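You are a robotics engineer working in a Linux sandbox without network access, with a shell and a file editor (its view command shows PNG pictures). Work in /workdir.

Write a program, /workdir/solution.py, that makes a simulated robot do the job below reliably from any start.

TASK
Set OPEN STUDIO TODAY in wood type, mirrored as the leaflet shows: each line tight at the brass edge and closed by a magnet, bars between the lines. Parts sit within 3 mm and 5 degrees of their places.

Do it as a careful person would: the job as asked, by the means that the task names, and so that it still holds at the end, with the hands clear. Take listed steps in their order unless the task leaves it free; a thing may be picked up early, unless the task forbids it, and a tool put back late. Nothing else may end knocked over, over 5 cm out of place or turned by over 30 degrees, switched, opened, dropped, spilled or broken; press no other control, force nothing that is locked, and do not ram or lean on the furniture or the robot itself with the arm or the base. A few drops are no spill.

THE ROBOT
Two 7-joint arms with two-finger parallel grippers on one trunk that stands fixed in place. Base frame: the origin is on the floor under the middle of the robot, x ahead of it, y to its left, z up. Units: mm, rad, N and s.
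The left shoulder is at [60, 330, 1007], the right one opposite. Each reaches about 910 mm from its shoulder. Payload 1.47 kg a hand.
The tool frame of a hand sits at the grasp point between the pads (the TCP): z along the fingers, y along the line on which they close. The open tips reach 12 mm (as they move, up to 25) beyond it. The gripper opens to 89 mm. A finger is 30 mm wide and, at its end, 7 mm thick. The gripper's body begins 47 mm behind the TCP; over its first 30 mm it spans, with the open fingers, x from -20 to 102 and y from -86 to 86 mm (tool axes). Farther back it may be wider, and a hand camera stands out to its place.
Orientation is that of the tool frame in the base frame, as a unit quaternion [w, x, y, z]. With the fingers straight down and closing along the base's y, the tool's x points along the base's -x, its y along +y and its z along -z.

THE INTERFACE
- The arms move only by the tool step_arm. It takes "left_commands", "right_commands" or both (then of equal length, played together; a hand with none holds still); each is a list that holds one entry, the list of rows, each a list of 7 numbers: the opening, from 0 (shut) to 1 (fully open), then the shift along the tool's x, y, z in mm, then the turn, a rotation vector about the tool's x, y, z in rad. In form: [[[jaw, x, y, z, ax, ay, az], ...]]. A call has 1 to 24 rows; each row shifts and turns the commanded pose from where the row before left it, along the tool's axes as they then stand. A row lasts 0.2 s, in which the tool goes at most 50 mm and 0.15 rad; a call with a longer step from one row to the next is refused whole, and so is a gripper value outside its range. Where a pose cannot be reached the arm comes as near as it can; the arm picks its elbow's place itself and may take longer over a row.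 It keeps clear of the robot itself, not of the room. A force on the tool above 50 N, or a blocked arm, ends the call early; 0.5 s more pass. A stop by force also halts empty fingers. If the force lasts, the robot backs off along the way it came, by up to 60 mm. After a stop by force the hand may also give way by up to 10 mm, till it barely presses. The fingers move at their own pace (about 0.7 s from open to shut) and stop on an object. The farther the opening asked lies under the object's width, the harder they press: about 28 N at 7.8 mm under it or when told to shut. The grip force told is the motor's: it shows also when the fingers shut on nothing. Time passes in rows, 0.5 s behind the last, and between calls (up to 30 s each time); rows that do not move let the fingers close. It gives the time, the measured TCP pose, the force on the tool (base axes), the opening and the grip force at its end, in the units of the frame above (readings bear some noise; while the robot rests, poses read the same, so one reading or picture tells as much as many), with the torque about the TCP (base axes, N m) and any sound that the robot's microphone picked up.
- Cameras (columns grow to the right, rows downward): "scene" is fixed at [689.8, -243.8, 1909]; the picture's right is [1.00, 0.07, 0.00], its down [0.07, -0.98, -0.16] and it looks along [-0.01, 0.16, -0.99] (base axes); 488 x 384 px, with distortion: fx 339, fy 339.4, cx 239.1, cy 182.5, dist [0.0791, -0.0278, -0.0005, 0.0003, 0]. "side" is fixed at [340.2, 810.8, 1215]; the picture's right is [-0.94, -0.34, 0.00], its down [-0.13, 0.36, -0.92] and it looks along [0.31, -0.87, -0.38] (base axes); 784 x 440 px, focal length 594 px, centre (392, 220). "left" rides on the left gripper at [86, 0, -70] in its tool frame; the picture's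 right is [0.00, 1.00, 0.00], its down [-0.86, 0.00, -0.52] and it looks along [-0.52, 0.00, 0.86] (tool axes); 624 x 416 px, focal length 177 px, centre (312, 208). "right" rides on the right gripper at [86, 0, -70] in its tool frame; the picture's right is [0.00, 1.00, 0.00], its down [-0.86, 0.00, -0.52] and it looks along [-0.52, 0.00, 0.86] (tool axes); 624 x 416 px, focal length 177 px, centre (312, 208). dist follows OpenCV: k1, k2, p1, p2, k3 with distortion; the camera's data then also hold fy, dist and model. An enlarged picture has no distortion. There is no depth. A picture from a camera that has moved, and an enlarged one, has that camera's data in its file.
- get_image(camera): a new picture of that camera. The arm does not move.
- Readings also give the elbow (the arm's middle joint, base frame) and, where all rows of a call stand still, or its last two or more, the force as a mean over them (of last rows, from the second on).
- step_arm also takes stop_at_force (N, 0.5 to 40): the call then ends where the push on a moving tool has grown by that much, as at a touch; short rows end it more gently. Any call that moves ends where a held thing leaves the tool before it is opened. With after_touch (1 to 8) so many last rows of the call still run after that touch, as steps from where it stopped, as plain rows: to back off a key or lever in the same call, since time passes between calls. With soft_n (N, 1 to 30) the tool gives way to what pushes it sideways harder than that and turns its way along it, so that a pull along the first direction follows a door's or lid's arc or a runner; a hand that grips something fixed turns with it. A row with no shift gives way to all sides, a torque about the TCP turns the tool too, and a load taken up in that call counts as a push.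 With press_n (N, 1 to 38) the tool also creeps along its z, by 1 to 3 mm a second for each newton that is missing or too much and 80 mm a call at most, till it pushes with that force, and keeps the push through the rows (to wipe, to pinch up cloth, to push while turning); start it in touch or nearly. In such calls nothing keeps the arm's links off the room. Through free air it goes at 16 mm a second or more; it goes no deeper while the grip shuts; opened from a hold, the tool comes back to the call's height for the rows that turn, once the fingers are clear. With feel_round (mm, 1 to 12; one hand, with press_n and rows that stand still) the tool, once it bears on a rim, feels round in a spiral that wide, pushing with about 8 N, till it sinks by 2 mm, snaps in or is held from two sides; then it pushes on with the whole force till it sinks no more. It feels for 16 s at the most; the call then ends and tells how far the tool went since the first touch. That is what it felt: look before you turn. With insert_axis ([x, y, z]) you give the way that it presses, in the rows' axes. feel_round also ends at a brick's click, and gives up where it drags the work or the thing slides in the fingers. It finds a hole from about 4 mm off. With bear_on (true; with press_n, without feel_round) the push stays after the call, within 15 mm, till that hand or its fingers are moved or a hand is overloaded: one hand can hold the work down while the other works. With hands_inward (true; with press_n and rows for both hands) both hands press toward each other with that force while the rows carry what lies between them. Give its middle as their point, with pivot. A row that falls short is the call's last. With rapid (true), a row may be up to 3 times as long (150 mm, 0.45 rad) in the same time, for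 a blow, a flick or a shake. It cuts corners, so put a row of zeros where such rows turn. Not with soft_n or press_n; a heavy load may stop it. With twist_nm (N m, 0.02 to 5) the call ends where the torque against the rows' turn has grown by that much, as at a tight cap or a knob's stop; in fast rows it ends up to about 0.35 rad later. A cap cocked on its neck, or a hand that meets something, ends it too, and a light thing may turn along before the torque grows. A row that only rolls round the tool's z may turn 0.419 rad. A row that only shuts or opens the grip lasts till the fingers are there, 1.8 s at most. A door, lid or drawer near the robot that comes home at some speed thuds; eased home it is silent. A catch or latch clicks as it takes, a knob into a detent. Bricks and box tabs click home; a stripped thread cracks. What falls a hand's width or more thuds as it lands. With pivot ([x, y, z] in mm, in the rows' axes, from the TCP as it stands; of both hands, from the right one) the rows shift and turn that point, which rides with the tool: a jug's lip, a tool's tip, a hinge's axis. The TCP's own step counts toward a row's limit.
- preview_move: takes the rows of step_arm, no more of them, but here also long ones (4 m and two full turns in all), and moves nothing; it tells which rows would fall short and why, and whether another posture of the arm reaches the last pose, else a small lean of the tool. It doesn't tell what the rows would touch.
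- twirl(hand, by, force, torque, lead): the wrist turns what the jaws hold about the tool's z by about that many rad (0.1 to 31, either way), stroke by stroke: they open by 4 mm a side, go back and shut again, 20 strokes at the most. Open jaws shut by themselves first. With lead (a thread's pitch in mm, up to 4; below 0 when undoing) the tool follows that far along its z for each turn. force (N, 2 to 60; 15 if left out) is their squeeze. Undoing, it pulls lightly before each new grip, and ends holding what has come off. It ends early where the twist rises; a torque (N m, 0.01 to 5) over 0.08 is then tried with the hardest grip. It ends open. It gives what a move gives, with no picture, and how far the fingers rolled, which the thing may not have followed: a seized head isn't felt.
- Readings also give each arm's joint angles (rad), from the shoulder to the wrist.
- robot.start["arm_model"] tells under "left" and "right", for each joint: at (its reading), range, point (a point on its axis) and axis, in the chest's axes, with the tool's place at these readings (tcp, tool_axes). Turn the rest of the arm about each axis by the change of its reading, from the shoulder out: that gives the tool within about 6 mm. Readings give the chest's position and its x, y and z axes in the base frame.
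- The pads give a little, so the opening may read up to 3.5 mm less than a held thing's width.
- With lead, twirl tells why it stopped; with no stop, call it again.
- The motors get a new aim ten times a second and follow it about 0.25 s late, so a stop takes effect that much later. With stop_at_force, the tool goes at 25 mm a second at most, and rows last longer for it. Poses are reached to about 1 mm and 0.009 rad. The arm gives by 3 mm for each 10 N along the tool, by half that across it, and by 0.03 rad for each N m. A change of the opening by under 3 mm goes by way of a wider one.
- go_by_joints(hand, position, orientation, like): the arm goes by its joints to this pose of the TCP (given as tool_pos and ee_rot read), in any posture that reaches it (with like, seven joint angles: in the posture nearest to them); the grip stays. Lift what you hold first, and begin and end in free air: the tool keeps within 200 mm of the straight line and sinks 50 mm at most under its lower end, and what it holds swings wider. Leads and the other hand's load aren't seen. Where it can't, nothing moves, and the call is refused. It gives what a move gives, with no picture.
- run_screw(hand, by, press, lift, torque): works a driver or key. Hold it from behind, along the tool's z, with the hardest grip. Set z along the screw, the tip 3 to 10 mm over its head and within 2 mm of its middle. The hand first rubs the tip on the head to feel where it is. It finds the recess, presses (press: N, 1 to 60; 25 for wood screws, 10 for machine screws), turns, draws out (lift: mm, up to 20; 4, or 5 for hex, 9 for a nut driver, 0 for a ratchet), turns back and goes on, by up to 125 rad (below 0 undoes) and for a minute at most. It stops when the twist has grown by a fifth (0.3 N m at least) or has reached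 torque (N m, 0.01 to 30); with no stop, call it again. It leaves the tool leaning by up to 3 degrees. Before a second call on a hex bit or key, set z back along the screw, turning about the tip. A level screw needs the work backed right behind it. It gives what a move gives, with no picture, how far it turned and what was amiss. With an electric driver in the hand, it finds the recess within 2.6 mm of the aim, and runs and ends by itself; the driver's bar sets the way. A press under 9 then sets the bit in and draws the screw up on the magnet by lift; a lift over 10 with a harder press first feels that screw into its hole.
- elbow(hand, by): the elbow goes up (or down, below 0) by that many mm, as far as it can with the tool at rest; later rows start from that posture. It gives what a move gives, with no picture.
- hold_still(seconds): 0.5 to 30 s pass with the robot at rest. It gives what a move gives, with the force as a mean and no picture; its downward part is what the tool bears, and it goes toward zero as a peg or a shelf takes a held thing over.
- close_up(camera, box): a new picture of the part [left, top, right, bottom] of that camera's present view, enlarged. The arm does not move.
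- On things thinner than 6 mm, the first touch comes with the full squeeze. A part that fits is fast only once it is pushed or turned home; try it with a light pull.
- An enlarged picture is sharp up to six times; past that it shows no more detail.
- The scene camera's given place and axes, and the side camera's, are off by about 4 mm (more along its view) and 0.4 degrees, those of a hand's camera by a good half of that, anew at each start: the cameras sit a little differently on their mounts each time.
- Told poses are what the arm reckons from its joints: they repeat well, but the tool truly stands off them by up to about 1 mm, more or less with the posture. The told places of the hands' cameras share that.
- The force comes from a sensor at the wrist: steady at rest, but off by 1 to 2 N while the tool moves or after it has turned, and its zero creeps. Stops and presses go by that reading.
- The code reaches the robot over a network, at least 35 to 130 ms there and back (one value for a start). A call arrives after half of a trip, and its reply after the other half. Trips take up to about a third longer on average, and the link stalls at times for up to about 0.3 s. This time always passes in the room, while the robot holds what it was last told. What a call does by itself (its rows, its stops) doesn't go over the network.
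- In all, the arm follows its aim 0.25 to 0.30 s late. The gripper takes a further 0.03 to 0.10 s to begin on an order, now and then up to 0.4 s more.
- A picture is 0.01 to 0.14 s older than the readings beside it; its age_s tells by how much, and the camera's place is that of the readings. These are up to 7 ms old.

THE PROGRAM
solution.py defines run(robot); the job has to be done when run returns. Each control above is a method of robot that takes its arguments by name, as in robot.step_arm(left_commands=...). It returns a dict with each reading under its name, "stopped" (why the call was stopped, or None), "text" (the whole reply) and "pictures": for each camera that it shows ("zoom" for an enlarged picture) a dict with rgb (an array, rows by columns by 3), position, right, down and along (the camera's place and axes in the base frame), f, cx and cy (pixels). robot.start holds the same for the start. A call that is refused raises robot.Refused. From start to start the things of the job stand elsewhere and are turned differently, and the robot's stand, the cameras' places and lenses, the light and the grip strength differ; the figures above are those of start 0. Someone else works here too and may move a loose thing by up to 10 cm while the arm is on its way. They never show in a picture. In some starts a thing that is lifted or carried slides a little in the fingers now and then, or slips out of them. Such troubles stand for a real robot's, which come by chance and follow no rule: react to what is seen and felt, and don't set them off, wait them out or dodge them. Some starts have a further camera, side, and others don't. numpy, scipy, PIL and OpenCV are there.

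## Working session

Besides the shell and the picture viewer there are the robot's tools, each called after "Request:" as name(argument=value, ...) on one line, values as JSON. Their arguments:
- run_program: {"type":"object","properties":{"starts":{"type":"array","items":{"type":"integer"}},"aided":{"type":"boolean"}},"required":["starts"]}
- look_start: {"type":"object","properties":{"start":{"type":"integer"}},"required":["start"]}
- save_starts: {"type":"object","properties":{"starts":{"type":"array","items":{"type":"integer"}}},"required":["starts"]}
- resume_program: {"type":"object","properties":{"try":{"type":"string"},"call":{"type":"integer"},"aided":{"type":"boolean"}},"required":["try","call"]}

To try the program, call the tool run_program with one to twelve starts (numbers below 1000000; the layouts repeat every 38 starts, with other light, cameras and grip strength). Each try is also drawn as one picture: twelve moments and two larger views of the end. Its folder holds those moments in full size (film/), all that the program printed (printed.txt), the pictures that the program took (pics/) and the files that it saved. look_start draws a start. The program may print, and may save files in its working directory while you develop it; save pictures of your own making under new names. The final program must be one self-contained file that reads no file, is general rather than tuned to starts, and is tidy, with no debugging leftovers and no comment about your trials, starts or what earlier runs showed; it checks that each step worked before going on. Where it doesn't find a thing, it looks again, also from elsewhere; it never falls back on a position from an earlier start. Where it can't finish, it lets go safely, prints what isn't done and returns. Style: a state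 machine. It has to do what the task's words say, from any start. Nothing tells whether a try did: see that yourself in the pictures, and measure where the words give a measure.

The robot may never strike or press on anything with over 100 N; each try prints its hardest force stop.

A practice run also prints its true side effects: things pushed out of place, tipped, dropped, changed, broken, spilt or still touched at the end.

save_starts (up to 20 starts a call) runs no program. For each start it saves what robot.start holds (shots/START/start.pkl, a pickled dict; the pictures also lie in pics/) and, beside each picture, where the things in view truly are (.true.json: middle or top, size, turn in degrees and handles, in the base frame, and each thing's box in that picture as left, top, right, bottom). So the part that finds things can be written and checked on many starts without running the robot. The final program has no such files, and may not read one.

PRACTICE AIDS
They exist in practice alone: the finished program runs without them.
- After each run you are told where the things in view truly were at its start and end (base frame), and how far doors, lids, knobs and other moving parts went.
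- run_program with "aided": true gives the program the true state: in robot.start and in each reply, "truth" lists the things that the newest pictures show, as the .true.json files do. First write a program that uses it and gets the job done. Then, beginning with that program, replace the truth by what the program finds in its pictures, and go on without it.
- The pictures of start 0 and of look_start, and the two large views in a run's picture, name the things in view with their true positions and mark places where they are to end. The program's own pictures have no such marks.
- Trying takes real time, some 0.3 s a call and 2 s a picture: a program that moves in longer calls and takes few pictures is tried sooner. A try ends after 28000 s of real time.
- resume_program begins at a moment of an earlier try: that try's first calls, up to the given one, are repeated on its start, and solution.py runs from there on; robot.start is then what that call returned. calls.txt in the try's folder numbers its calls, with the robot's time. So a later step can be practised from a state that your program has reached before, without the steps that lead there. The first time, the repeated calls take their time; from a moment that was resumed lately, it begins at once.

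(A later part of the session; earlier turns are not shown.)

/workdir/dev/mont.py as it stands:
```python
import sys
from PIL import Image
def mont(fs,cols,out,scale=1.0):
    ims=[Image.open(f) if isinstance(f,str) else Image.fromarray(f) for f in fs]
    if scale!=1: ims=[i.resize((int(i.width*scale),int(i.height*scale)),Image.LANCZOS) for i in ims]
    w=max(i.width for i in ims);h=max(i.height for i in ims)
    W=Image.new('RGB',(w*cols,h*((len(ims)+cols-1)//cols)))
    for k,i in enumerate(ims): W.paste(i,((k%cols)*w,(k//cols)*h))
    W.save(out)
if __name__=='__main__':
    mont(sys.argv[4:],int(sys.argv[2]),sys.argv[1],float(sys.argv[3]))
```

```bash
cd /workdir && cat src/60_arm.py src/70_planning.py
```

```text
# --------------------------------------------------------------------------- the arms

def tip_reach(opening):
    """How far the finger tips reach beyond the TCP."""
    return float(np.interp(opening, *TIP_REACH))


SEEN_HAND_BOXES = 7


def hand_boxes(opening):
    """The hand as boxes (low corner, high corner) in the tool's frame; its camera sees the first few."""
    inner, tip = opening / 2, tip_reach(opening)
    sided = [((-PAD_HALF_WIDTH, inner, tip - 46), (PAD_HALF_WIDTH, inner + PAD_THICKNESS, tip)),
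             ((-8, inner, tip - 50), (8, inner + 15, tip - 3)),
             ((-15, inner, -60), (15, max(inner + 32, 60), tip - 48))]
    boxes = sided + [((lo[0], -hi[1], lo[2]), (hi[0], -lo[1], hi[2])) for lo, hi in sided]
    return boxes + [((-21, -62, -100), (21, 62, -46)), ((-15, -86, -90), (15, 86, -52)),
                    ((-38, -62, -150), (38, 62, -95)), ((20, -22, -110), (104, 22, -47)),
                    ((-48, -48, -290), (48, 48, -150))]


def tool_down(yaw, lean=0.0):
    """Fingers down and the camera toward `yaw`; a positive lean swings the tips toward the camera's side."""
    return turn(Z, yaw) @ turn(X, 180) @ turn(Y, lean)


class Arm:
    """One arm: its commanded pose, its newest readings and its camera, in the press's frame once that is known."""

    def __init__(self, robot, side):
        self.robot, self.side = robot, side
        self.base = np.eye(4)
        self.lens = Lens()
        self.jaw = 1.0
        self.read(robot.start)
        self.aim = self.tool

    def adopt(self, T):
        """Reckons all poses in the frame T from now on."""
        self.base, self.aim, self.tool = (inverse(T) @ old for old in (self.base, self.aim, self.tool))

    @property
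    def shoulder(self):
        return apply(self.base, SHOULDERS[self.side])

    @property
    def rest_pose(self):
        outward = np.sign(SHOULDERS[self.side][1])
        return self.base @ pose(tool_down(70 * outward), SHOULDERS[self.side] + [290, 170 * outward, 30])

    def read(self, reply):
        w, x, y, z = reply[self.side + "_ee_rot"]
        self.tool = self.base @ pose(Rotation.from_quat([x, y, z, w]).as_matrix(), reply[self.side + "_tool_pos"])
        self.force = self.base[:3, :3] @ reply[self.side + "_ft_force"]
        self.opening = float(reply[self.side + "_grip_width"])
        self.joints = reply[self.side + "_joint angles"]
        self.stopped = reply["stopped"]

    def slack(self, T):
        """How much farther (mm) the arm could stretch at the tool pose T."""
        v = T[:3, 3] - WRIST_BACK * T[:3, 2] - self.shoulder
        axial = v @ T[:3, 2]
        return ARM_SPAN - np.hypot(np.sqrt(max(v @ v - axial ** 2, 0)) - WRIST_ASIDE, axial)

    def strain(self, T):
        """How awkward the tool pose T is for the arm: 0 if it is easy, infinite if it is out of reach."""
        wrist = apply(inverse(self.base), T[:3, 3] - WRIST_BACK * T[:3, 2])
        spare = np.array([self.slack(T) - 6, np.hypot(*(wrist - SHOULDERS[self.side])[:2]) - 195,
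                          wrist[0] - 170, 166 - abs(self.roll(T))])
        across = max(0.0, -wrist[1] * np.sign(SHOULDERS[self.side][1])) / max(wrist[0], 1.0)
        return np.inf if spare.min() < 0 else np.maximum(1 - spare / 25, 0).sum() + 4 * across ** 2

    def roll(self, T):
        """The camera's side against the way out from the shoulder; the wrist's stops lie near 180."""
        return wrapped(self._split(T)[1] - self._bearing(T))

    def _bearing(self, T):
        return heading(T[:3, 3] - WRIST_BACK * T[:3, 2] - self.shoulder)

    @staticmethod
    def _split(T):
        """The tool's orientation as a swing (a level rotation vector) after a yaw with the fingers down."""
        axis = np.cross(-Z, T[:3, 2])
        sine = np.linalg.norm(axis)
        swing = axis * (np.arctan2(sine, -T[2, 2]) / sine if sine > 1e-9 else 1.0)
        return swing, heading(rotation(-swing) @ T[:3, 0])

    def path(self, A, B, step):
        """Poses from A to B on a straight line, rolling the way that avoids the wrist's stops."""
        (swing_a, yaw_a), (swing_b, yaw_b) = self._split(A), self._split(B)
        change = wrapped(yaw_b - yaw_a)
        if abs(change) > 12:
            roll_a = self.roll(A) if degrees_between(A, self.aim) > 1 else self._wrist_roll()
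            wanted = self.roll(B) - roll_a + wrapped(self._bearing(B) - self._bearing(A))
            change += 360 * round((wanted - change) / 360)
        angle = np.hypot(np.radians(change), np.linalg.norm(swing_b - swing_a))
        n = int(max(1, np.ceil(distance(A, B) / step), np.ceil(angle / 0.125)))
        return [pose(rotation(swing_a + t * (swing_b - swing_a)) @ tool_down(yaw_a + t * change),
                     A[:3, 3] + t * (B[:3, 3] - A[:3, 3])) for t in np.arange(1, n + 1) / n]

    def _wrist_roll(self):
        """The present roll, counted on past 180 where the last joint has gone that way."""
        roll = self.roll(self.aim)
        by_joint = np.degrees(self.joints[6]) * (1 if self.side == "left" else -1)
        return roll + 360 * round((by_joint - roll) / 360)

    def play(self, poses, **guard):
        """Runs through the poses; False if the arm was stopped or fell short."""
        for i in range(0, len(poses), 24):
            chunk = [self.aim] + poses[i:i + 24]
            steps = [inverse(a) @ b for a, b in zip(chunk, chunk[1:])]
            rows = [[self.jaw, *map(float, s[:3, 3]), *map(float, rotation_vector(s[:3, :3]))] for s in steps]
            self.read(self.robot.step_arm(**{self.side + "_commands": [rows]}, **guard))
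            self.aim = chunk[-1]
            if self.stopped or distance(self.aim, self.tool) > 8 or degrees_between(self.aim, self.tool) > 4:
                self.aim = self._stopping_place(chunk)
                return False
        return True

    def _stopping_place(self, chunk):
        """The commanded pose after a stop: on the rows' line, as far along as the tool got."""
        best = self.tool
        if self.stopped and "line" in self.stopped:
            gap = np.inf
            for a, b in zip(chunk, chunk[1:]):
                way = b[:3, 3] - a[:3, 3]
                t = np.clip((self.tool[:3, 3] - a[:3, 3]) @ way / max(way @ way, 1e-9), 0, 1)
                swing = rotation(t * rotation_vector(a[:3, :3].T @ b[:3, :3]))
                place = pose(a[:3, :3] @ swing, a[:3, 3] + t * way)
                if distance(place, self.tool) < gap:
                    best, gap = place, distance(place, self.tool)
        return best

    def move(self, *stops, step=40.0, rest=2, **guard):
        """Goes through the stops in turn, with a row's pause between them, then rests for some rows."""
        poses, here = [], self.aim
        for stop in stops:
            if distance(here, stop) > 0.01 or degrees_between(here, stop) > 0.01:
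                poses += self.path(here, stop, step) + [stop]
                here = stop
        return self.play(poses[:-1] + [here] * rest, **guard)

    def feel(self, T, force, step=2.0):
        """Creeps toward T; True if something was touched on the way."""
        return not self.move(T, step=step, rest=0, stop_at_force=force)

    def open_on_the_way(self, opening):
        self.jaw = float(np.clip(opening / FULL_OPENING, 0, 1))

    def set_opening(self, opening):
        self.open_on_the_way(opening)
        self.play([self.aim] * 3)

    def wide_view(self):
        return View(self.robot.get_image(camera=self.side)["pictures"][self.side], self)

    def view_of(self, points, margin=10.0):
        """A close-up that shows the points, with a margin in mm round them."""
        seen = apply(inverse(self.tool @ CAMERA_IN_TOOL @ self.lens.offset), np.atleast_2d(points))
        depth = np.maximum(seen[:, 2:], 20.0)
        u, border = seen[:, :2] / depth * self.f + self.size / 2, margin * self.f / depth
        low, high = np.maximum((u - border).min(0), 0), np.minimum((u + border).max(0), self.size)
        half = self.size / 2 * np.clip(((high - low) / self.size).max(), 1 / 6, 1)
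        middle = np.clip((low + high) / 2, half, self.size - half)
        box = [int(round(v)) for v in (*(middle - half), *(middle + half))]
        return View(self.robot.close_up(camera=self.side, box=box)["pictures"]["zoom"], self)

    @property
    def f(self):
        return self.robot.start["pictures"][self.side]["f"]

    @property
    def size(self):
        return np.array(self.robot.start["pictures"][self.side]["rgb"].shape[1::-1], float)


# --------------------------------------------------------------------------- planning

class Slot:
    """The place of one part in the chase; line is None for a bar."""

    def __init__(self, kind, x, y, line):
        self.kind, self.line = kind, line
        self.T = pose(turn(Z, 0 if line is None else -90), (x, y, kind.high[2]))
        self.poses = [self.T, self.T @ pose(turn(Z, 180))] if kind.reversible else [self.T]

    def offset(self, part):
        return part.place - self.T[:3, 3]

    def holds(self, part):
        """Whether the part sits here. A letter may still stand off the brass: the magnet pushes it tight."""
        dx, dy, dz = self.offset(part)
        loose = 12.0 if self.kind.outlines else 1.6
        return (part.kind is self.kind and abs(dx) < 2.3 and -2.5 < dy < loose and abs(dz) < 1.8
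                and min(degrees_between(part.T, T) for T in self.poses) < (1.2 if self.line is None else 3.5))

    def __str__(self):
        return "a bar" if self.line is None else "the {} of {}".format(self.kind.name, LINES[self.line])


def leaflet_order():
    """The slots in the order of the leaflet: the bars, then each line from the brass on, closed by its magnet."""
    slots = [Slot(BAR, x, 0.0, None) for x in (PITCH / 2, -PITCH / 2)]
    for line, word in enumerate(LINES):
        y = BRASS_Y
        for kind in [LETTERS[letter] for letter in word] + [MAGNET]:
            slots.append(Slot(kind, PITCH * (1 - line), y + kind.high[0], line))
            y += kind.size[0]
    return slots


def channel_of(kind, T):
    """The line in whose channel a letter or magnet at T stands, or None."""
    line = round(1 - T[0, 3] / PITCH)
    inside = 0 <= line < len(LINES) and abs(T[0, 3] - PITCH * (1 - line)) < 4 and abs(T[1, 3]) < -BRASS_Y
    square = T[2, 2] > 0.99 and abs(T[0, 1]) > 0.97
    return line if inside and square and kind is not BAR and T[2, 3] < kind.high[2] + 8 else None


@lru_cache(None)
def hand_points(opening):
    """Points on the hand's edges; all but the fingers are taken as a little larger than they are."""
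    points = []
    for low, high in hand_boxes(opening):
        swell, spacing = (0, 4) if high[2] > 0 else (4, 12)
        outline = BoxOutline(np.subtract(low, swell), np.add(high, swell), spacing)
        points += [outline.points, outline.corners]
    return np.vstack(points)


class Terrain:
    """How high things stand on and round the press, in cells of 1 mm."""

    CORNER, SHAPE = np.array([-260, -700]), np.array([760, 1400])

    def __init__(self, boxes):
        heights = np.full(self.SHAPE, DESK_Z, np.float32)
        bed = (np.eye(4), (-BED_HALF[0], -BED_HALF[1], DESK_Z), (*BED_HALF, BED_Z))
        floor = (np.eye(4), (-CHASE_OUTER[0], -CHASE_OUTER[1], BED_Z), (*CHASE_OUTER, 0))
        solids = [apply(T, corners(low, high)) for T, low, high in [bed, floor] + chase_boxes() + boxes]
        for points in sorted(solids, key=lambda points: points[:, 2].max()):
            cells = np.round(points[:, :2] - self.CORNER).astype(np.int32)[:, ::-1].copy()
            cv2.fillConvexPoly(heights, cv2.convexHull(cells), float(points[:, 2].max()))
        self.widened = {0: heights}

    def headroom(self, points, margin):
        """How far the points stay above all that lies within a margin of them."""
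        if margin not in self.widened:
            disc = cv2.getStructuringElement(cv2.MORPH_ELLIPSE, (2 * margin + 1,) * 2)
            self.widened[margin] = cv2.dilate(self.widened[0], disc)
        i, j = np.clip(np.round(points[:, :2] - self.CORNER), 0, self.SHAPE - 1).astype(int).T
        return float((points[:, 2] - self.widened[margin][i, j]).min())

    def admits(self, T, opening, margin, headroom=0.7):
        return self.headroom(apply(T, hand_points(round(opening))), margin) >= headroom

    def free_spots(self, count):
        """Spots on the bed with room round them, the roomiest and nearest to the chase first."""
        room = cv2.distanceTransform(np.uint8(self.widened[0] <= BED_Z), cv2.DIST_L2, 5)
        grid = np.array(list(product(range(-80, 81, 10), range(-320, 321, 10))))
        room = room[tuple((grid - self.CORNER).T)]
        spots = []
        for k in np.argsort(np.abs(grid) @ [0.01, 0.03] - np.minimum(room, 46)):
            if room[k] > 30 and all(np.linalg.norm(grid[k] - spot) > 55 for spot in spots):
                spots.append(grid[k])
        return spots[:count]


Grip = namedtuple("Grip", "tool width cost")
Transfer = namedtuple("Transfer", "cost arm grip gap goal")
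PAD = np.array(list(product(np.linspace(-PAD_HALF_WIDTH, PAD_HALF_WIDTH, 21), [0], np.linspace(-30, 0, 21))))
GAPS = ((7.0, 3, 0.0), (4.0, 2, 1.0), (2.5, 1, 3.0))
RELEASE_GAP = 2.5
BACK_OFF = pose(p=(0, 0, -25))


def grip_on(kind, up, closing, lean, height, lead=None, next_up=None):
    """The tool's pose in the frame of a part that is held across `closing`, the tips `height` over its base.

    The fingers stay behind the face `lead`, which is to meet a neighbour, and clear of the ground
    when the part is put down with next_up on top.
    """
    side = np.cross(closing, -up)
    R = np.c_[side, closing, -up] @ turn(Y, lean)
    pad = PAD @ R.T
    tip = up * (height - kind.high @ np.abs(up) - (pad @ up).min())
    level = (pad + tip) @ up - kind.body_high @ np.abs(up)
    tip = tip - side * (pad[level < 0] @ side).mean()
    if lead is not None:
        tip = tip - lead * max(0.0, ((pad + tip)[level < 7] @ lead).max() + 2.0 - kind.high @ np.abs(lead))
    if next_up is not None:
        base = (corners(kind.low, kind.high) @ next_up).min()
        tip = tip + side / (side @ next_up) * max(0.0, base + 2.5 - ((pad + tip) @ next_up).min())
    width = float(kind.size @ np.abs(closing))
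    return pose(R, tip - R[:, 2] * tip_reach(width - 2)), width


def grips(kind, start, goal):
    """The grips with which a part could be taken from the pose start to the pose goal."""
    up, next_up = up_axis(start), goal[2, :3]
    leads = [-np.round(T[1, :3]) for T in (start, goal) if channel_of(kind, T) is not None]
    if len(leads) == 2 and leads[0] @ leads[1] < 0:
        return
    for closing in np.vstack([np.eye(3), -np.eye(3)]):
        if closing @ up or abs(closing @ next_up) > 0.1 or kind.size @ np.abs(closing) > 60:
            continue
        if up @ next_up < 0.9:
            toward = np.sign(np.cross(closing, -up) @ next_up)
            for lean in (20, 25, 30, 50, 55, 60):
                yield Grip(*grip_on(kind, up, closing, -toward * lean, 2.5, next_up=next_up), abs(lean - 40) / 10)
        elif leads:
            if not closing @ leads[0]:
                for lean, (height, cost) in product(range(-30, 31, 5), ((11.0, 0.0), (13.2, 1.0))):
                    yield Grip(*grip_on(kind, up, closing, lean, height, leads[0]), cost + (lean / 15) ** 2)
        else:
            top = kind.body_high @ np.abs(up) + kind.high @ np.abs(up)
            for lean, (share, cost) in product(range(-50, 51, 10), ((0.25, 0.0), (0.6, 1.0))):
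                yield Grip(*grip_on(kind, up, closing, lean, share * top), cost + (lean / 25) ** 2)


class Planner:
    """Finds the easiest way to take one part somewhere, directly or by way of a free spot on the bed."""

    def __init__(self, arms, terrain, beside_lines, setbacks):
        self.arms, self.terrain, self.beside_lines, self.setbacks = arms, terrain, beside_lines, setbacks
        self._picks = {}

    def pick(self, kind, start, grip):
        """The widest gap between the fingers and the part that there is room for, and what it costs each arm."""
        tool = start @ grip.tool
        key = tool.round(2).tobytes()
        if key not in self._picks:
            strains = [max(arm.strain(T) for T in (tool, shifted(tool @ BACK_OFF, 30 * Z)))
                       + self.setbacks.cost(arm, tool) for arm in self.arms]
            terrain, gaps = ((self.terrain, GAPS) if channel_of(kind, start) is None
                             else (self.beside_lines, ((RELEASE_GAP, 0, 0.0),)))
            fitting = ((gap, cost + np.array(strains)) for gap, margin, cost in gaps if min(strains) < np.inf
                       and all(terrain.admits(T, grip.width + 2 * g, margin)
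                               for T, g in ((tool, gap), (tool, 0), (tool @ BACK_OFF, gap))))
            self._picks[key] = next(fitting, (0.0, np.full(len(self.arms), np.inf)))
        return self._picks[key]

    def can_release(self, kind, goal, grip):
        tool, opening = goal @ grip.tool, grip.width + 2 * RELEASE_GAP
        if in_chase(goal[:3, 3]):
            return self.beside_lines.admits(shifted(tool, 3 * Z), opening, 0)
        return self.terrain.admits(tool, opening + 3, 2) and self.terrain.headroom(apply(goal, kind.body.points), 4) > -1

    def direct(self, kind, start, goals):
        """The cheapest single transfer from the start to one of the goals, or None."""
        best = None
        for goal in goals:
            for grip in sorted(grips(kind, start, goal), key=lambda grip: grip.cost):
                if best and grip.cost >= best.cost:
                    break
                gap, costs = self.pick(kind, start, grip)
                tool = goal @ grip.tool
                for arm, cost in zip(self.arms, costs + grip.cost):
                    if cost < (best.cost if best else np.inf):
                        cost += max(arm.strain(tool), arm.strain(shifted(tool, 45 * Z)))
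                        if cost < (best.cost if best else np.inf) and self.can_release(kind, goal, grip):
                            best = Transfer(cost, arm, grip, gap, goal)
        return best

    def resting_poses(self, kind, attitude):
        """Poses on the free spots of the bed, in every direction."""
        for spot, yaw in product(self.terrain.free_spots(5), range(0, 360, 30)):
            R = turn(Z, yaw) @ attitude
            yield pose(R, (*spot, BED_Z + kind.high @ np.abs(R[2])))

    def aside(self, kind, start, then=None):
        """The cheapest transfer to a free spot, with the cost then(pose) of going on from there counted in."""
        best = None
        for goal in self.resting_poses(kind, levelled_at_zero(start)):
            first = self.direct(kind, start, [goal])
            if first and (best is None or first.cost + DETOUR < best.cost):
                second = then(goal) if then else first._replace(cost=0.0)
                if second and (best is None or first.cost + DETOUR + second.cost < best.cost):
                    best = first._replace(cost=first.cost + DETOUR + second.cost)
        return best

    def to_slot(self, part, goals):
        """The next transfer on an upright part's way to its slot, or None."""
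        best = self.direct(part.kind, part.T, goals)
        if best and best.cost < DETOUR + 1:
            return best
        detour = self.aside(part.kind, part.T, lambda T: self.direct(part.kind, T, goals))
        return cheapest([best, detour])

    def tip_up(self, kind, start):
        """A transfer that turns a fallen part by a quarter toward upright; the last degrees it falls by itself."""
        up = up_axis(start)
        next_up = Z if up[2] == 0 else X
        top = np.cos(np.radians(10)) * next_up + np.sin(np.radians(10)) * up
        axis = np.cross(up, next_up)
        return self.direct(kind, start, self.resting_poses(kind, np.array([axis, np.cross(top, axis), top])))

    def to_upright(self, part):
        """The next transfer on a fallen part's way to standing upright, or None."""
        return self.tip_up(part.kind, part.T) or self.aside(part.kind, part.T, lambda T: self.tip_up(part.kind, T))


DETOUR = 4.0


def levelled_at_zero(T):
    """The orientation in which a part rests on the same face as at T, squared to the press."""
    up = up_axis(T)
    ahead = np.roll(np.abs(up), 1)
    return np.array([ahead, np.cross(up, ahead), up])


def cheapest(transfers):
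    return min(filter(None, transfers), key=lambda transfer: transfer.cost, default=None)


class Setbacks:
    """The tool poses at which something went wrong; they and their like are chosen less readily."""

    def __init__(self):
        self.poses = []

    def add(self, arm, tool):
        self.poses.append((arm, tool))

    def cost(self, arm, tool):
        return 3.0 * sum(other is arm and distance(T, tool) < 25 and degrees_between(T, tool) < 25
                         for other, T in self.poses)


SIGHT = np.array([-0.2, 0.0, 0.98])


def lookouts(arm, terrain, spot, reach, leans=(0, 15, 30, 45, -15), rolls=(0, 45, -45, 90, -90, 135, -135)):
    """Tool poses from which the hand's camera has a spot in clear view, at the given reach."""
    for lean, roll in product(leans, rolls):
        R = tool_down(heading(spot - arm.shoulder) + roll, lean)
        T = pose(R, spot - R @ (CAMERA_IN_TOOL[:3, 3] + reach * SIGHT))
        if arm.strain(T) < 4 and terrain.admits(T, FULL_OPENING, 10, 15):
            yield T
```

```bash
cd /workdir && cat src/80_job.py
```

```text
# --------------------------------------------------------------------------- the job

OVERVIEWS = ((500, -170), (400, -170), (600, -100), (500, 0), (400, -350), (600, -350), (400, 100))
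STATIONS = ((35, 170), (35, 380), (35, -170), (35, -380))
ENTRY_GAP = 4.0
CARRY_HEIGHT = 32.0
ATTEMPTS_PER_SLOT = 14


class Compositor:
    """The job as a state machine: each state does one step, checks it, and returns the state to go on with."""

    def __init__(self, robot):
        JOB[:] = [self]  # DBG
        self.arms = [Arm(robot, "right"), Arm(robot, "left")]
        self.arm = None
        self.overviews = iter(OVERVIEWS)
        self.slots = leaflet_order()
        self.parts, self.leaflet = [], []
        self.setbacks, self.attempts = Setbacks(), Counter()
        self.slot = self.part = self.transfer = self.planner = self.lost_at = None
        self.surveys = self.inspections = 0

    # ---- what is known

    def occupants(self):
        """The parts that sit in their slots; in a line they count only as far as it is unbroken from the brass."""
        seated, broken = {}, set()
        for slot in self.slots:
            part = next((part for part in self.parts if slot.holds(part)), None)
            if part and slot.line not in broken:
                seated[slot] = part
            elif slot.line is not None:
                broken.add(slot.line)
        return seated

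    def loose_parts(self):
        seated = self.occupants().values()
        return [part for part in self.parts if part not in seated]

    def boxes(self, but=None):
        return [part.box for part in self.parts if part is not but]

    def boxes_near(self, spot, but=None):
        """What may hide a part at a spot, or blend with it."""
        reach = 40 + (BAR if but is None else but.kind).high.max()
        return [part.box for part in self.parts
                if part is not but and np.linalg.norm(part.place - spot) < reach + part.kind.high.max()]

    def terrain(self, but=None):
        return Terrain(self.boxes(but) + self.leaflet)

    def planner_for(self, part):
        clear_of_lines = [other.box for other in self.parts
                          if other is not part and channel_of(other.kind, other.T) is None]
        return Planner(self.arms, self.terrain(part), Terrain(clear_of_lines + self.leaflet), self.setbacks)

    def entries(self, slot):
        """The poses at which a part is lowered into its line, a little way off its neighbour."""
        if slot.line is None:
            return slot.poses
        lag = max([0.0] + [other.offset(part)[1] for other, part in self.occupants().items() if other.line == slot.line])
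        return [shifted(T, (ENTRY_GAP + lag) * Y) for T in slot.poses]

    # ---- moving and looking

    def use(self, arm):
        """Gives one arm the press to itself."""
        if self.arm not in (arm, None):
            self.travel(self.arm.rest_pose)
        self.arm = arm

    def travel(self, goal, load=None, rest=3):
        """Takes the working hand to a pose, as low as it can pass over everything with its load's corners."""
        arm, terrain = self.arm, self.terrain(self.part if load is not None else None)
        points = np.vstack([hand_points(round(max(arm.opening, arm.jaw * FULL_OPENING)))] + ([] if load is None else [load]))
        lowest = min(arm.aim[2, 3], goal[2, 3])
        for level in lowest + np.arange(0, 300, 10):
            ends = [shifted(T, max(0.0, level - T[2, 3]) * Z) for T in (arm.aim, goal)]
            if all(terrain.headroom(apply(T, points), 10) > 8 for T in ends[:1] + arm.path(*ends, 20)):
                break
        return arm.move(*ends, goal, rest=rest)

    def look_at(self, spot, reach, **choices):
        """Brings a hand's camera over a spot; False if neither gets there."""
        terrain = self.terrain()
        for arm in sorted(self.arms, key=lambda arm: np.linalg.norm(spot - arm.shoulder) - 60 * (arm is self.arm)):
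            for T in islice(lookouts(arm, terrain, spot, reach, **choices), 2):
                self.use(arm)
                arm.open_on_the_way(FULL_OPENING)
                if self.travel(T):
                    return True
        return False

    def anchor(self):
        """Sets the working arm's frame anew by the chase, which is under its camera; gives the view."""
        view = self.arm.view_of(corners((-CHASE_OUTER[0], -CHASE_OUTER[1], 0), (*CHASE_OUTER, WALL_HEIGHT)), 3)
        T, fit = fit_pose(CHASE, [view], np.eye(4), (1.5, 1.5, 0.7, 0, 0, 0.004), (1.5, 1.0, 0.7, 0.6, 0.5), self.boxes())
        log("  anchor", fit.x[:3].round(2), round(np.degrees(fit.x[5]), 2), round(fit.support, 2), fit.count)  # DBG
        if fit.support > 0.45 and fit.count > 60:
            self.arm.adopt(T)

    def scan(self, spot, radius):
        """Recognises the unknown parts round a spot from where the camera is; gives the spots left unexplained."""
        wide, views, doubtful = self.arm.wide_view(), [], []
        for material in ("brown", "red", "wood"):
            margin = 20 + max(np.linalg.norm(kind.high) for kind in KINDS[material])
            tried = []
            while True:
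                seed = next((seed for seed, _ in self.unexplained(wide, material)
                             if np.linalg.norm((seed - spot)[:2]) < radius and on_desk(seed, self.surveys)
                             and all(np.linalg.norm(seed - other) > 4 for other in tried)), None)
                if seed is None:
                    break
                tried.append(seed)
                frame = seed + corners((-margin, -margin, 0), (margin, margin, 0))
                view = next((view for view in views if view.contains(view.project(frame)).all()
                             and (material == "brown" or view.scale_at(seed) > 2)), None)
                if view is None:
                    view = self.arm.view_of(seed, margin + 25)
                    views.append(view)
                if not self.identify([view], material, seed):
                    doubtful.append((material, seed))
        return doubtful

    def unexplained(self, view, material):
        known = covered(view, self.boxes() + chase_boxes()[4:] + self.leaflet + view.finger_boxes(), 2.5)
        return blobs(view, view.mask(material) & ~known, 900 if material == "brown" else 130)

    def identify(self, views, material, spot):
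        """Adds the part that the views show at a spot to the known ones, and gives it; None if there is none."""
        best = None
        for k, view in enumerate(views):
            near = [blob for blob in self.unexplained(view, material) if np.linalg.norm(blob[0] - spot) < 35]
            if near and (best is None or best.match < SURE):
                part = recognise(views[k:] + views[:k], material, *near[0], self.boxes_near(spot))
                if part and (best is None or part.match > best.match):
                    best = part
        if best and all(np.linalg.norm(best.place - part.place) > 11 for part in self.parts):
            self.parts.append(best)
            log("  found", best, round(best.match, 2), "z %.1f yaw %.0f" % (best.place[2], heading(best.T[:3, 0])), best.T[2, :3].round(2))  # DBG
            return best
        log("  nothing", material, spot.round())  # DBG
        return None

    def study(self, material, spot):
        """Looks at a spot from above and, unless a part plainly stands upright there, from the sides."""
        views = []
        if self.look_at(spot, 200):
            views.append(self.arm.view_of(spot, 130 if material == "brown" else 50))
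            if not any(np.linalg.norm(seed - spot) < 35 for seed, _ in self.unexplained(views[0], material)):
                return None
            part = self.identify(views, material, spot)
            if part and part.upright and part.match >= SURE:
                return part
            if part:
                self.parts.remove(part)
                spot = part.place
        for rolls in ((60, 90, 30), (-60, -90, -30), (150, -150, 0)):
            if material != "brown" and self.look_at(spot, 230, leans=(55, 40), rolls=rolls):
                views.append(self.arm.view_of(spot, 50))
        part = self.identify(views, material, spot)
        if part:
            part.studied = True
        return part

    def resolve(self, doubtful):
        """Takes a closer look at the unexplained spots that no known part accounts for."""
        seen = []
        for material, spot in doubtful:
            known = [part.place for part in self.parts if part.kind.material == material]
            if len(known) < sum(slot.kind.material == material for slot in self.slots) and all(
                    np.linalg.norm(spot - other) > 22 for other in known + seen):
                seen.append(spot)
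                self.study(material, spot)

    # ---- the states

    def find_press(self):
        """Looks for the chase from above, from one place after another."""
        right, left = self.arms
        self.arm = None
        for arm in self.arms:
            arm.adopt(arm.base)
            arm.lens = Lens()
            arm.move(shifted(arm.aim, max(0.0, WORK_HEIGHT + 290 - arm.aim[2, 3]) * Z), rest=0)
        left.move(left.rest_pose, rest=0)
        for x, y in self.overviews:
            right.move(pose(tool_down(heading(np.array([x, y, 0]) - right.shoulder) + 150), (x, y, WORK_HEIGHT + 300)), rest=3)
            view = right.view_of(corners((x - 200, y - 160, WORK_HEIGHT), (x + 200, y + 170, WORK_HEIGHT)), 0)
            for guess in chase_guesses(view, WORK_HEIGHT):
                T, fit = fit_chase_coarsely(view, guess)
                log("press", T[:3, 3].round(1), round(fit.support, 2), fit.count)  # DBG
                if fit.support > 0.55 and fit.count > 300:
                    for arm in self.arms:
                        arm.adopt(pose(T[:3, :3], (*T[:2, 3], WORK_HEIGHT)))
                    return self.calibrate
        print("The chase was not found, and nothing is set.")
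        return None

    def calibrate(self):
        for arm in self.arms:
            self.use(arm)
            if not any(self.calibrate_camera(height) for height in (150, 180)) or not self.touch_floor():
                return self.find_press
        if self.look_at(np.array([90.0, 0, 0]), 380):
            self.leaflet = leaflet_boxes(self.arm.wide_view())
            log("leaflet", self.leaflet[:1] and self.leaflet[0][1:])  # DBG
        return self.survey

    def calibrate_camera(self, height):
        """Finds how the camera truly sits on the hand, from views of the chase at several rolls."""
        arm, views = self.arm, []
        out = -arm.shoulder * [1, 1, 0]
        spot = out / np.linalg.norm(out) * min(0.0, 670 - np.linalg.norm(out)) + height * Z
        sense = 1 if arm.side == "right" else -1
        for roll, shift in ((140, 0), (50, 0), (-40, 0), (-130, 0), (-130, np.array([-40, -50 * sense, -40]))):
            arm.move(pose(tool_down(heading(out) + sense * roll), spot + shift), rest=4)
            views.append(arm.view_of(corners((-CHASE_OUTER[0], -CHASE_OUTER[1], 0), (*CHASE_OUTER, WALL_HEIGHT)), 5))
        balance_white(views, np.eye(4))
        T, fit = calibrate_lens(views, np.eye(4))
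        log("lens", arm.side, fit.x[:3].round(1), (fit.x[3:6] * 1000).round(1), fit.x[6:9].round(1), round(fit.support, 2), arm.lens.gain.round(2))  # DBG
        arm.adopt(T)
        return fit.support > 0.5

    def touch_floor(self):
        """Ties the height that the camera sees to the finger tips, by a light touch on the chase's floor."""
        arm = self.arm
        spot = np.array([-50.0, np.sign(arm.shoulder[1]) * 55, tip_reach(30)])
        T = next((T for lean in (0, 10, 20, 30) for T in [pose(tool_down(0, lean), spot)] if arm.strain(T) < np.inf), None)
        if T is None:
            return False
        arm.open_on_the_way(30)
        arm.move(shifted(T, 70 * Z), shifted(T, 22 * Z))
        arm.feel(shifted(T, 12 * Z), 3, 4)
        touched = arm.feel(shifted(T, -15 * Z), 3, 1.2)
        floor = apply(arm.tool, hand_points(round(arm.opening)))[:, 2].min()
        log("touch", touched, round(floor, 2), arm.force.round(1), round(arm.opening, 1))  # DBG
        arm.open_on_the_way(FULL_OPENING)
        arm.move(shifted(arm.aim, 90 * Z), rest=0)
        if touched:
            arm.lens.offset = inverse(CAMERA_IN_TOOL) @ pose(p=-floor * Z) @ CAMERA_IN_TOOL @ arm.lens.offset
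            arm.adopt(pose(p=floor * Z))
        return touched

    def survey(self):
        """Finds all loose parts; each later survey looks from other places and farther out."""
        self.parts = list(self.occupants().values())
        stations = [np.array([x, y, 0.0]) for x, y in STATIONS]
        if self.surveys:
            stations = [np.zeros(3)] + [station * [1, 1 + 0.15 * self.surveys, 1] + (-1) ** self.surveys * 50 * X for station in stations]
        doubtful = []
        for station in stations:
            if self.look_at(station, 300):
                doubtful += self.scan(station, 200 + 40 * self.surveys)
        self.resolve(doubtful)
        self.surveys += 1
        log("survey:", sorted(part.kind.name for part in self.parts))  # DBG
        return self.choose

    def search(self):
        """Looks anew at everything loose round the spot where a part was lost."""
        spot = self.lost_at * [1, 1, 0]
        self.parts = [part for part in self.parts if part in self.occupants().values()
                      or part is not self.part and np.linalg.norm((part.place - spot)[:2]) > 130]
        if self.look_at(spot, 300):
            self.resolve(self.scan(spot, 175))
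        return self.choose

    def choose(self):
        """Picks the next slot in the leaflet's order, and the transfer that brings it nearer to being filled."""
        seated = self.occupants()
        stuck = {slot.line for slot in self.slots if slot not in seated and self.attempts[slot] > ATTEMPTS_PER_SLOT}
        self.slot = next((slot for slot in self.slots if slot not in seated and slot.line not in stuck), None)
        if self.slot is None or None in stuck:
            return self.inspect
        self.attempts[self.slot] += 1
        loose, kind = self.loose_parts(), self.slot.kind
        strays = sorted((part for part in loose if in_chase(part.place)), key=lambda part: -part.place @ [0, 1, 30])
        fitting = [part for part in loose if part.kind is kind and part.upright]
        fallen = sorted((part for part in loose if part.kind.material == kind.material and not part.upright),
                        key=lambda part: abs(part.kind.size[0] - kind.size[0]))
        wanted = strays[:1] or fitting or fallen[:1]
        if wanted and not wanted[0].upright and not wanted[0].studied:
            self.parts.remove(wanted[0])
            self.study(wanted[0].kind.material, wanted[0].place)
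            return self.choose
        if not wanted:
            if self.surveys > 5:
                self.attempts[self.slot] += ATTEMPTS_PER_SLOT
                return self.choose
            return self.survey
        neighbours = sorted((part for part in loose if part not in wanted
                             and np.linalg.norm(part.place - wanted[0].place) < 75),
                            key=lambda part: np.linalg.norm(part.place - wanted[0].place))
        for group in [wanted] + [[part] for part in neighbours]:
            plans = []
            for part in group:
                planner = self.planner_for(part)
                if part in fitting and part in wanted and len(strays) <= 1:
                    transfer = planner.to_slot(part, self.entries(self.slot))
                elif part.upright or part not in wanted:
                    transfer = planner.aside(part.kind, part.T)
                else:
                    transfer = planner.to_upright(part)
                if transfer:
                    plans.append((transfer.cost + 0.3 * (transfer.arm is not self.arm), part, transfer, planner))
            if plans:
                _, self.part, self.transfer, self.planner = min(plans, key=lambda plan: plan[0])
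                log(str(self.slot), "<-", self.part, self.transfer.arm.side, "cost %.1f gap %.1f" % (self.transfer.cost, self.transfer.gap), "to", self.transfer.goal[:3, 3].round(), "lean", round(np.degrees(np.arccos(min(1, -(self.part.T @ self.transfer.grip.tool)[2, 2])))))  # DBG
                return self.approach
        self.attempts[self.slot] += 3
        self.part, self.lost_at = wanted[0], wanted[0].place
        log("no plan for", self.part)  # DBG
        return self.search

    def approach(self):
        """Goes over the part and makes sure that it is still there."""
        part, (_, arm, grip, gap, _) = self.part, self.transfer
        self.use(arm)
        arm.open_on_the_way(grip.width + 2 * gap)
        if not self.travel(shifted(part.T @ grip.tool @ BACK_OFF, 15 * Z)):
            return self.stumbled("the way to the part was blocked")
        view = arm.view_of(part.kind.corners(part.T), 10)
        seen = refined([view], part.kind, part.T, self.boxes_near(part.place, part))
        log("  hover", round(seen.match, 2), (seen.place - part.place).round(1), round(degrees_between(seen.T, part.T), 1), "z %.1f" % seen.place[2])  # DBG
        if seen.match < (0.8 if part.upright else 0.5):
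            self.parts.remove(part)
            again = self.identify([view], part.kind.material, part.place)
            if again is None or again.kind is not part.kind or again.match > seen.match + 0.03:
                self.lost_at = part.place
                return self.choose if again else self.search
            self.parts[-1] = part
        shift, part.T = distance(seen.T, part.T), seen.T
        room, costs = self.planner.pick(part.kind, part.T, grip)
        return self.grasp if shift < 15 and room >= gap and costs[self.arms.index(arm)] < np.inf else self.choose

    def grasp(self):
        """Lowers the fingers round the part, shuts them and lifts it."""
        arm, grip = self.arm, self.transfer.grip
        tool = self.part.T @ grip.tool
        arm.move(tool @ BACK_OFF, rest=0)
        if arm.feel(tool, 5, 4) and distance(arm.tool, tool) > 1.5:
            arm.move(tool @ BACK_OFF, rest=0)
            return self.stumbled("the fingers met something")
        arm.set_opening(0)
        log("  shut", round(arm.opening, 1), "of", grip.width, (arm.tool - tool)[:3, 3].round(1), arm.force.round(1))  # DBG
        if not self.holding():
            arm.set_opening(max(grip.width, arm.opening) + 2 * self.transfer.gap)
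            arm.move(tool @ BACK_OFF, rest=0)
            return self.stumbled("the grip was not the part's width")
        arm.move(shifted(arm.aim, 15 * Z), step=5, rest=0)
        return self.carry

    def holding(self):
        return -4.5 < self.arm.opening - self.transfer.grip.width < 1.5

    def carry(self):
        """Takes the part over its goal."""
        part, (_, arm, grip, _, goal) = self.part, self.transfer
        load = apply(inverse(grip.tool), part.kind.body.points[::3])
        arrived = self.holding() and self.travel(shifted(goal @ grip.tool, CARRY_HEIGHT * Z), load)
        if not self.holding() or not arrived and arm.stopped and "force" not in arm.stopped:
            arm.play([arm.aim] * 3)
            if not self.holding():
                return self.dropped()
        if not arrived:
            return self.put_back
        return self.set_in if in_chase(goal[:3, 3]) else self.put_down

    def put_back(self):
        """Returns a part that cannot be set as it is held."""
        self.setbacks.add(self.arm, self.part.T @ self.transfer.grip.tool)
        self.transfer = self.transfer._replace(goal=self.part.T)
        load = apply(inverse(self.transfer.grip.tool), self.part.kind.body.points[::3])
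        self.travel(shifted(self.part.T @ self.transfer.grip.tool, CARRY_HEIGHT * Z), load)
        return self.put_down if self.holding() else self.dropped()

    def put_down(self):
        """Sets the part down on the bed."""
        _, arm, grip, _, goal = self.transfer
        tool = goal @ grip.tool
        if not arm.feel(shifted(tool, 7 * Z), 5, 5):
            arm.feel(shifted(tool, -4 * Z), 3, 1.5)
        log("  down", (arm.tool - tool)[:3, 3].round(1), arm.force.round(1))  # DBG
        if not self.holding():
            return self.dropped()
        self.part.T = pose(levelled(goal), goal[:3, 3])
        self.let_go(4.0)
        if np.abs(goal[2, :3]).max() < 0.99:
            self.lost_at = goal[:3, 3]
            return self.search
        return self.choose

    def let_go(self, gap):
        self.arm.set_opening(self.transfer.grip.width + 2 * gap)
        self.arm.move(shifted(self.arm.aim, 15 * Z), step=7.5, rest=0)
        self.arm.move(shifted(self.arm.aim, 25 * Z), rest=3)

    def in_hand(self):
        """Where the held part truly is in the tool's frame, or None."""
        arm, kind = self.arm, self.part.kind
        expected = arm.tool @ inverse(self.transfer.grip.tool)
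        views, others = [arm.view_of(kind.corners(expected), 8)], self.boxes_near(expected[:3, 3], self.part)
        closing = np.abs(np.round(self.transfer.grip.tool[:3, 1]))
        spread = np.r_[5 - 4 * closing, 0.01 + 0.15 * closing]
        seen = judged(views, kind, *fit_pose(kind, views, expected, spread, (5, 3.5, 2.5, 1.5, 1, 0.7, 0.5), others), others)
        log("  in hand", round(seen.match, 2), (seen.place - expected[:3, 3]).round(2), np.degrees(rotation_vector(seen.T[:3, :3] @ expected[:3, :3].T)).round(2))  # DBG
        if seen.match < 0.6:
            return None
        self.transfer = self.transfer._replace(grip=self.transfer.grip._replace(tool=inverse(seen.T) @ arm.tool))
        return seen.T

    def set_in(self):
        """Lowers the part into its channel or notches, and pushes a letter or magnet tight toward the brass."""
        arm, slot, origin = self.arm, self.slot, self.part.T
        for nudge in (0.0, 0.6, -0.6, 1.2, -1.2):
            self.part.T = arm.tool @ inverse(self.transfer.grip.tool)
            self.anchor()
            self.part.T = origin
            if self.in_hand() is None:
                return self.put_back if self.holding() else self.dropped()
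            tool = shifted(self.transfer.goal @ self.transfer.grip.tool, nudge * X)
            tips = apply(tool, hand_points(round(arm.opening)))[:, 2].min()
            drop = max(0.3, (1.0 if slot.line is None else WALL_HEIGHT + 0.8) - tips)
            if drop > 7 or arm.slack(shifted(tool, 15 * Z)) < 2:
                return self.put_back
            self.lower(tool, drop)
            log("  lowered", (arm.tool - tool)[:3, 3].round(2), "drop %.1f" % drop, arm.force.round(1), bool(arm.stopped))  # DBG
            if not self.holding():
                return self.dropped()
            if arm.tool[2, 3] - tool[2, 3] < drop + 3:
                break
            arm.move(shifted(tool, CARRY_HEIGHT * Z), step=10, rest=3)
        else:
            return self.put_back
        if slot.line is not None:
            self.push_tight(tool[1, 3] - (self.transfer.goal[1, 3] - slot.T[1, 3]))
        self.part.T = arm.tool @ inverse(self.transfer.grip.tool)
        self.part.T[2, 3] = slot.T[2, 3]
        self.let_go(RELEASE_GAP)
        return self.check

    def lower(self, tool, drop):
        """Goes down to `drop` over the tool pose, trimming the arm's drift on the way; ends early at a touch."""
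        arm, trim = self.arm, np.zeros(3)
        arm.move(shifted(tool, 27 * Z), rest=0)
        for height, gain in ((WALL_HEIGHT + 7, 1.0), (WALL_HEIGHT + 2.5, 0.6)):
            if not arm.move(shifted(tool, trim + height * Z), step=3, rest=1, stop_at_force=5):
                return
            trim -= gain * (arm.tool[:3, 3] - tool[:3, 3]) * [1, 1, 0]
            log("  above", (arm.tool - tool)[:3, 3].round(2), np.degrees(rotation_vector(arm.tool[:3, :3] @ arm.aim[:3, :3].T)).round(2))  # DBG
        arm.play([shifted(tool, trim + height * Z) for height in np.linspace(WALL_HEIGHT + 1.5, drop, 11)], stop_at_force=12)

    def push_tight(self, y):
        """Pushes the held part toward the brass until it bears there; y is where the tool should then be."""
        arm = self.arm
        for force in (4, 9, 15):
            arm.feel(shifted(arm.aim, (y - 2.5 - arm.aim[1, 3]) * Y), force, 1.2)
            log("  pushed", round(arm.tool[1, 3] - y, 2), arm.force.round(1), bool(arm.stopped))  # DBG
            if arm.tool[1, 3] - y < 0.8:
                break

    def check(self):
        """Looks whether the part sits in its slot."""
        part = self.part
        view = self.arm.view_of(part.kind.corners(part.T), 12)
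        seen = refined([view], part.kind, part.T, self.boxes_near(part.place, part), 2.5)
        log("  check", round(seen.match, 2), self.slot.offset(seen).round(2), round(min(degrees_between(seen.T, T) for T in self.slot.poses), 1), self.slot.holds(seen))  # DBG
        if seen.match < 0.6:
            self.lost_at = part.place
            return self.search
        part.T = seen.T
        return self.choose

    def stumbled(self, reason):
        """Notes a setback and has another look at the place."""
        print("Trying again for {}: {}.".format(self.slot, reason))
        log("  ", self.arm.stopped, self.arm.joints)  # DBG
        self.setbacks.add(self.arm, self.part.T @ self.transfer.grip.tool)
        self.lost_at = self.part.place
        return self.search

    def dropped(self):
        print("Trying again for {}: the part left the fingers.".format(self.slot))
        log("  ", self.arm.stopped, self.arm.tool[:3, 3].round())  # DBG
        self.lost_at = self.arm.tool[:3, 3].copy()
        self.arm.move(shifted(self.arm.aim, 30 * Z), rest=0)
        return self.search

    def inspect(self):
        """Measures the whole forme once more; whatever is off goes back to being chosen."""
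        self.inspections += 1
        before = self.occupants()
        if not self.look_at(np.zeros(3), 230):
            return self.finish
        self.anchor()
        for line in range(len(LINES)):
            members = [part for slot, part in before.items() if slot.line == line]
            if members:
                view = self.arm.view_of(np.vstack([part.kind.corners(part.T) for part in members]), 10)
                for part in members:
                    seen = refined([view], part.kind, part.T, self.boxes_near(part.place, part), 2.5)
                    log("  final", part.kind.name, round(seen.match, 2), next(slot for slot in before if before[slot] is part).offset(seen).round(1))  # DBG
                    if seen.match < 0.6:
                        self.parts.remove(part)
                    else:
                        part.T = seen.T
        if len(self.occupants()) == len(before) or self.inspections > 3:
            return self.finish
        self.part, self.lost_at = None, np.zeros(3)
        return self.search

    def finish(self):
        """Takes the hands clear and tells what is not done."""
        if self.arm is not None:
            self.travel(self.arm.rest_pose)
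        seated = self.occupants()
        missing = [str(slot) for slot in self.slots if slot not in seated]
        print("Not set: " + ", ".join(missing) + "." if missing else "All three lines are set and closed.")
        return None


def on_desk(spot, surveys):
    """Whether a spot lies in the stretch of desk that is searched; it grows from survey to survey."""
    return -150 < spot[0] < 215 + 50 * surveys and abs(spot[1]) < 485 + 50 * surveys


JOB, CALLS = [], [0]  # DBG
def log(*words):  # DBG
    open("log.txt", "a").write("%d " % CALLS[0] + " ".join(map(str, words)) + "\n")  # DBG
class Counted:  # DBG
    def __init__(self, robot): self.robot, self.start = robot, robot.start  # DBG
    def __getattr__(self, name): CALLS[0] += 1; return getattr(self.robot, name)  # DBG


def run(robot):
    robot = Counted(robot); np.set_printoptions(suppress=True)  # DBG
    state = Compositor(robot).find_press
    while state is not None:
        state = state()
```

```bash
cd /workdir && cat dev/lib.py dev/env.py dev/t2.py; ls runs; ls start0/pics
```

```text
import glob,pickle,sys,os
sys.path.insert(0,'/workdir/dev')
for f in sorted(glob.glob('/workdir/src/*.py')): exec(compile(open(f).read(),f,'exec'))
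from mont import mont
def mkview(d,lens):
    v=View.__new__(View); v.__dict__.update(d); v.rgb=np.asarray(d['rgb'],np.float32); v.lens=lens; v._smooth=None; v._masks={}; return v
def overlay(v,model,T,blockers=(),im=None,col=(0,255,0)):
    im=v.rgb.astype(np.uint8).copy() if im is None else im
    e=visible_edges(model,v,inverse(v.camera)@T,blockers)
    for u in v.project(apply(T,e.points)): cv2.circle(im,(int(u[0]*16),int(u[1]*16)),14,col,-1,cv2.LINE_AA,4)
    return im
np.set_printoptions(suppress=True,linewidth=170,precision=3)
def load_collect(path):
    D=pickle.load(open(path,'rb')); L={'left':Lens(),'right':Lens()}; TT={}
    for side in L:
        V=[mkview(e[2],L[side]) for e in D['log'] if e[0]=='cal' and e[1]==side]
        T=D['T'].copy(); T[2,3]=762
        balance_white(V,T)
        T,fit=calibrate_lens(V,T); TT[side]=T
        print(side,fit.x[:3],fit.x[3:6]*1000,T[:3,3],heading(T[:3,0]).round(3),round(fit.support,2),fit.count,L[side].gain)
        for v in V:
            T2,f=fit_pose(CHASE,[v],T,(2,2,2,0,0,.01),(1,.7,.5)); print('   ',f.x[:3],np.degrees(f.x[5]).round(3),round(f.support,2))
    return D,L,TT
import json
def picview(path,opening=89,lens=None,base=np.eye(4)):
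    j=json.load(open(path.replace('.png','.json'))); j['rgb']=cv2.imread(path)[...,::-1]
    class A: pass
    a=A(); a.base=base; a.opening=opening; a.lens=lens or Lens(); a.tool=np.eye(4)
    v=View.__new__(View); v.rgb=j['rgb'].astype(np.float32); v.f=j['f']; v.centre=np.array([j['cx'],j['cy']])-.5
    u,_,w=np.linalg.svd(np.c_[j['right'],j['down'],j['along']]); v.told=base@pose(u@w,j['position'])
    v.tool=v.told@inverse(CAMERA_IN_TOOL); v.opening=opening; v.lens=a.lens; v._smooth=None; v._masks={}
    return v
def runviews(run):
    """views of a debug run: list of (call number, view, parts)"""
    run=glob.glob(f'/workdir/runs/{run:03d}_*')[0] if isinstance(run,int) else run
    fs=sorted((f for f in glob.glob(run+'/pics/*.png') if not os.path.basename(f).startswith('000')),key=lambda f:int(os.path.basename(f).split('_')[0]))
    out={}
    with open(run+'/views.pkl','rb') as f:
        nums=[int(l.split()[0]) for l in open(run+'/calls.txt') if l.split()[-1] in('close_up','get_image')]
        for num,path in zip(nums[-len(fs):],fs):
            try: m=pickle.load(f)
            except EOFError: break
            out[num]=(path,m)
    return out
ALLK={k.name:k for ks in KINDS.values() for k in ks}
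def getview(R,n):
    path,m=R[n]; L=Lens(); L.offset,L.gain=m['offset'],m['gain']
    v=mkview(dict(rgb=cv2.imread(path)[...,::-1],f=m['f'],centre=m['centre'],told=m['told'],tool=m['tool'],opening=m['opening']),L)
    return v,[Part(ALLK[k],T,1) for k,T in m['parts']]
import pickle,sys,json,numpy as np,cv2
sys.path.insert(0,'dev')
from mont import mont
def projd(pic,P):
    d=P-pic['position']; q=np.stack([d@pic['right'],d@pic['down']],-1)/(d@pic['along'])[...,None]
    if 'dist' in pic:
        r=(q**2).sum(-1,keepdims=True); q=q*(1+pic['dist'][0]*r+pic['dist'][1]*r*r)
    return q*[pic['f'],pic.get('fy',pic['f'])]+[pic['cx']-.5,pic['cy']-.5]
def centre(s):
    T=json.load(open(f'shots/{s}/pics/000_scene.true.json'))['things']
    b=T[1]['centre']; return np.array([b[0]+1,b[1]-147,0])
if __name__=='__main__':
  ims=[]
  for s,cam in((0,'scene'),(10,'scene'),(31,'scene'),(24,'scene')):
    p=pickle.load(open(f'shots/{s}/start.pkl','rb'))['pictures'][cam]; c=centre(s)
    xs=550-1.5*np.arange(500); ys=700-1.5*np.arange(940)
    P=np.stack(np.broadcast_arrays(xs[:,None],ys[None],756),-1)+c
    u=projd(p,P).astype(np.float32); im=cv2.remap(p['rgb'],u[...,0],u[...,1],cv2.INTER_CUBIC)
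    im=np.clip((im/255.)**.6*255,0,255).astype(np.uint8)
    for x in range(-200,551,100):
        r=int((550-x)/1.5); im[min(r,499),::6]=(0,255,0); cv2.putText(im,str(x),(2,r-2),0,.4,(0,255,0))
    for y in range(-700,701,100):
        r=int((700-y)/1.5); im[::6,min(r,939)]=(0,255,0); cv2.putText(im,str(y),(r+2,12),0,.4,(0,255,0))
    ims.append(im)
  mont(ims,2,'pics/a.png')
exec(open('dev/lib.py').read())
import json,time,types
from env import centre
log=print
class R: pass
for s in list(range(0,38)):
    st=pickle.load(open(f'shots/{s}/start.pkl','rb')); r=R(); r.start=st
    C=Compositor(r); c=centre(s)
    th={}
    for cam in ('scene','side','left','right'):
        f=f'shots/{s}/pics/000_{cam}.true.json'
        if os.path.exists(f):
            for t in json.load(open(f))['things']: th[(t['name'],tuple(t['centre']))]=t
    c=np.array([round((c[0]-27)/50)*50+27,round((c[1]+5)/50)*50-5,762.])
    for a in C.arms: a.adopt(pose(p=c))
    C.leaflet=[(np.eye(4),(118+b,26,-12),(130+b,454,-12+min(1.5*(b+10),260))) for b in range(0,200,10)]
    for t in th.values():
        n=t['name']; k=BAR if 'bar' in n else MAGNET if 'magnet' in n else LETTERS[n.split()[1].upper()]
        if t['tilt']>3: continue
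        p=np.array(t['centre'])-c; p[2]=ground(p)+k.high[2]
        C.parts.append(Part(k,pose(turn(Z,t['yaw']+(90 if k is BAR else 0)),p),1))
    out=[]; t0=time.time()
    for slot in C.slots:
        cand=[p for p in C.loose_parts() if p.kind is slot.kind]
        if not cand:
            C.parts.append(Part(slot.kind,slot.T,1)); continue
        pl=[(C.planner_for(p).to_slot(p,C.entries(slot)),p) for p in cand]
        pl=[x for x in pl if x[0]]
        if not pl: out.append(slot.kind.name+':NONE'); cand[0].T=slot.T; continue
        tr,p=min(pl,key=lambda x:x[0].cost)
        lean=round(np.degrees(np.arccos(min(1,-(p.T@tr.grip.tool)[2,2]))))
        out.append(f"{slot.kind.name[:3]}{tr.arm.side[0]}{lean or ''}{'' if in_chase(tr.goal[:3,3]) else '*'}")
        p.T=slot.T
    print(s,c[:2],' '.join(out),round(time.time()-t0,1),'start z',st['left_tool_pos'][2],st['right_tool_pos'][2])
002_start1
004_start2
005_start2
006_start11
007_start11
008_start8
009_start10
010_start31
011_start8
012_start8
013_start8
000_left.json
000_left.png
000_right.json
000_right.png
000_scene.json
000_scene.png
000_side.json
000_side.png
```

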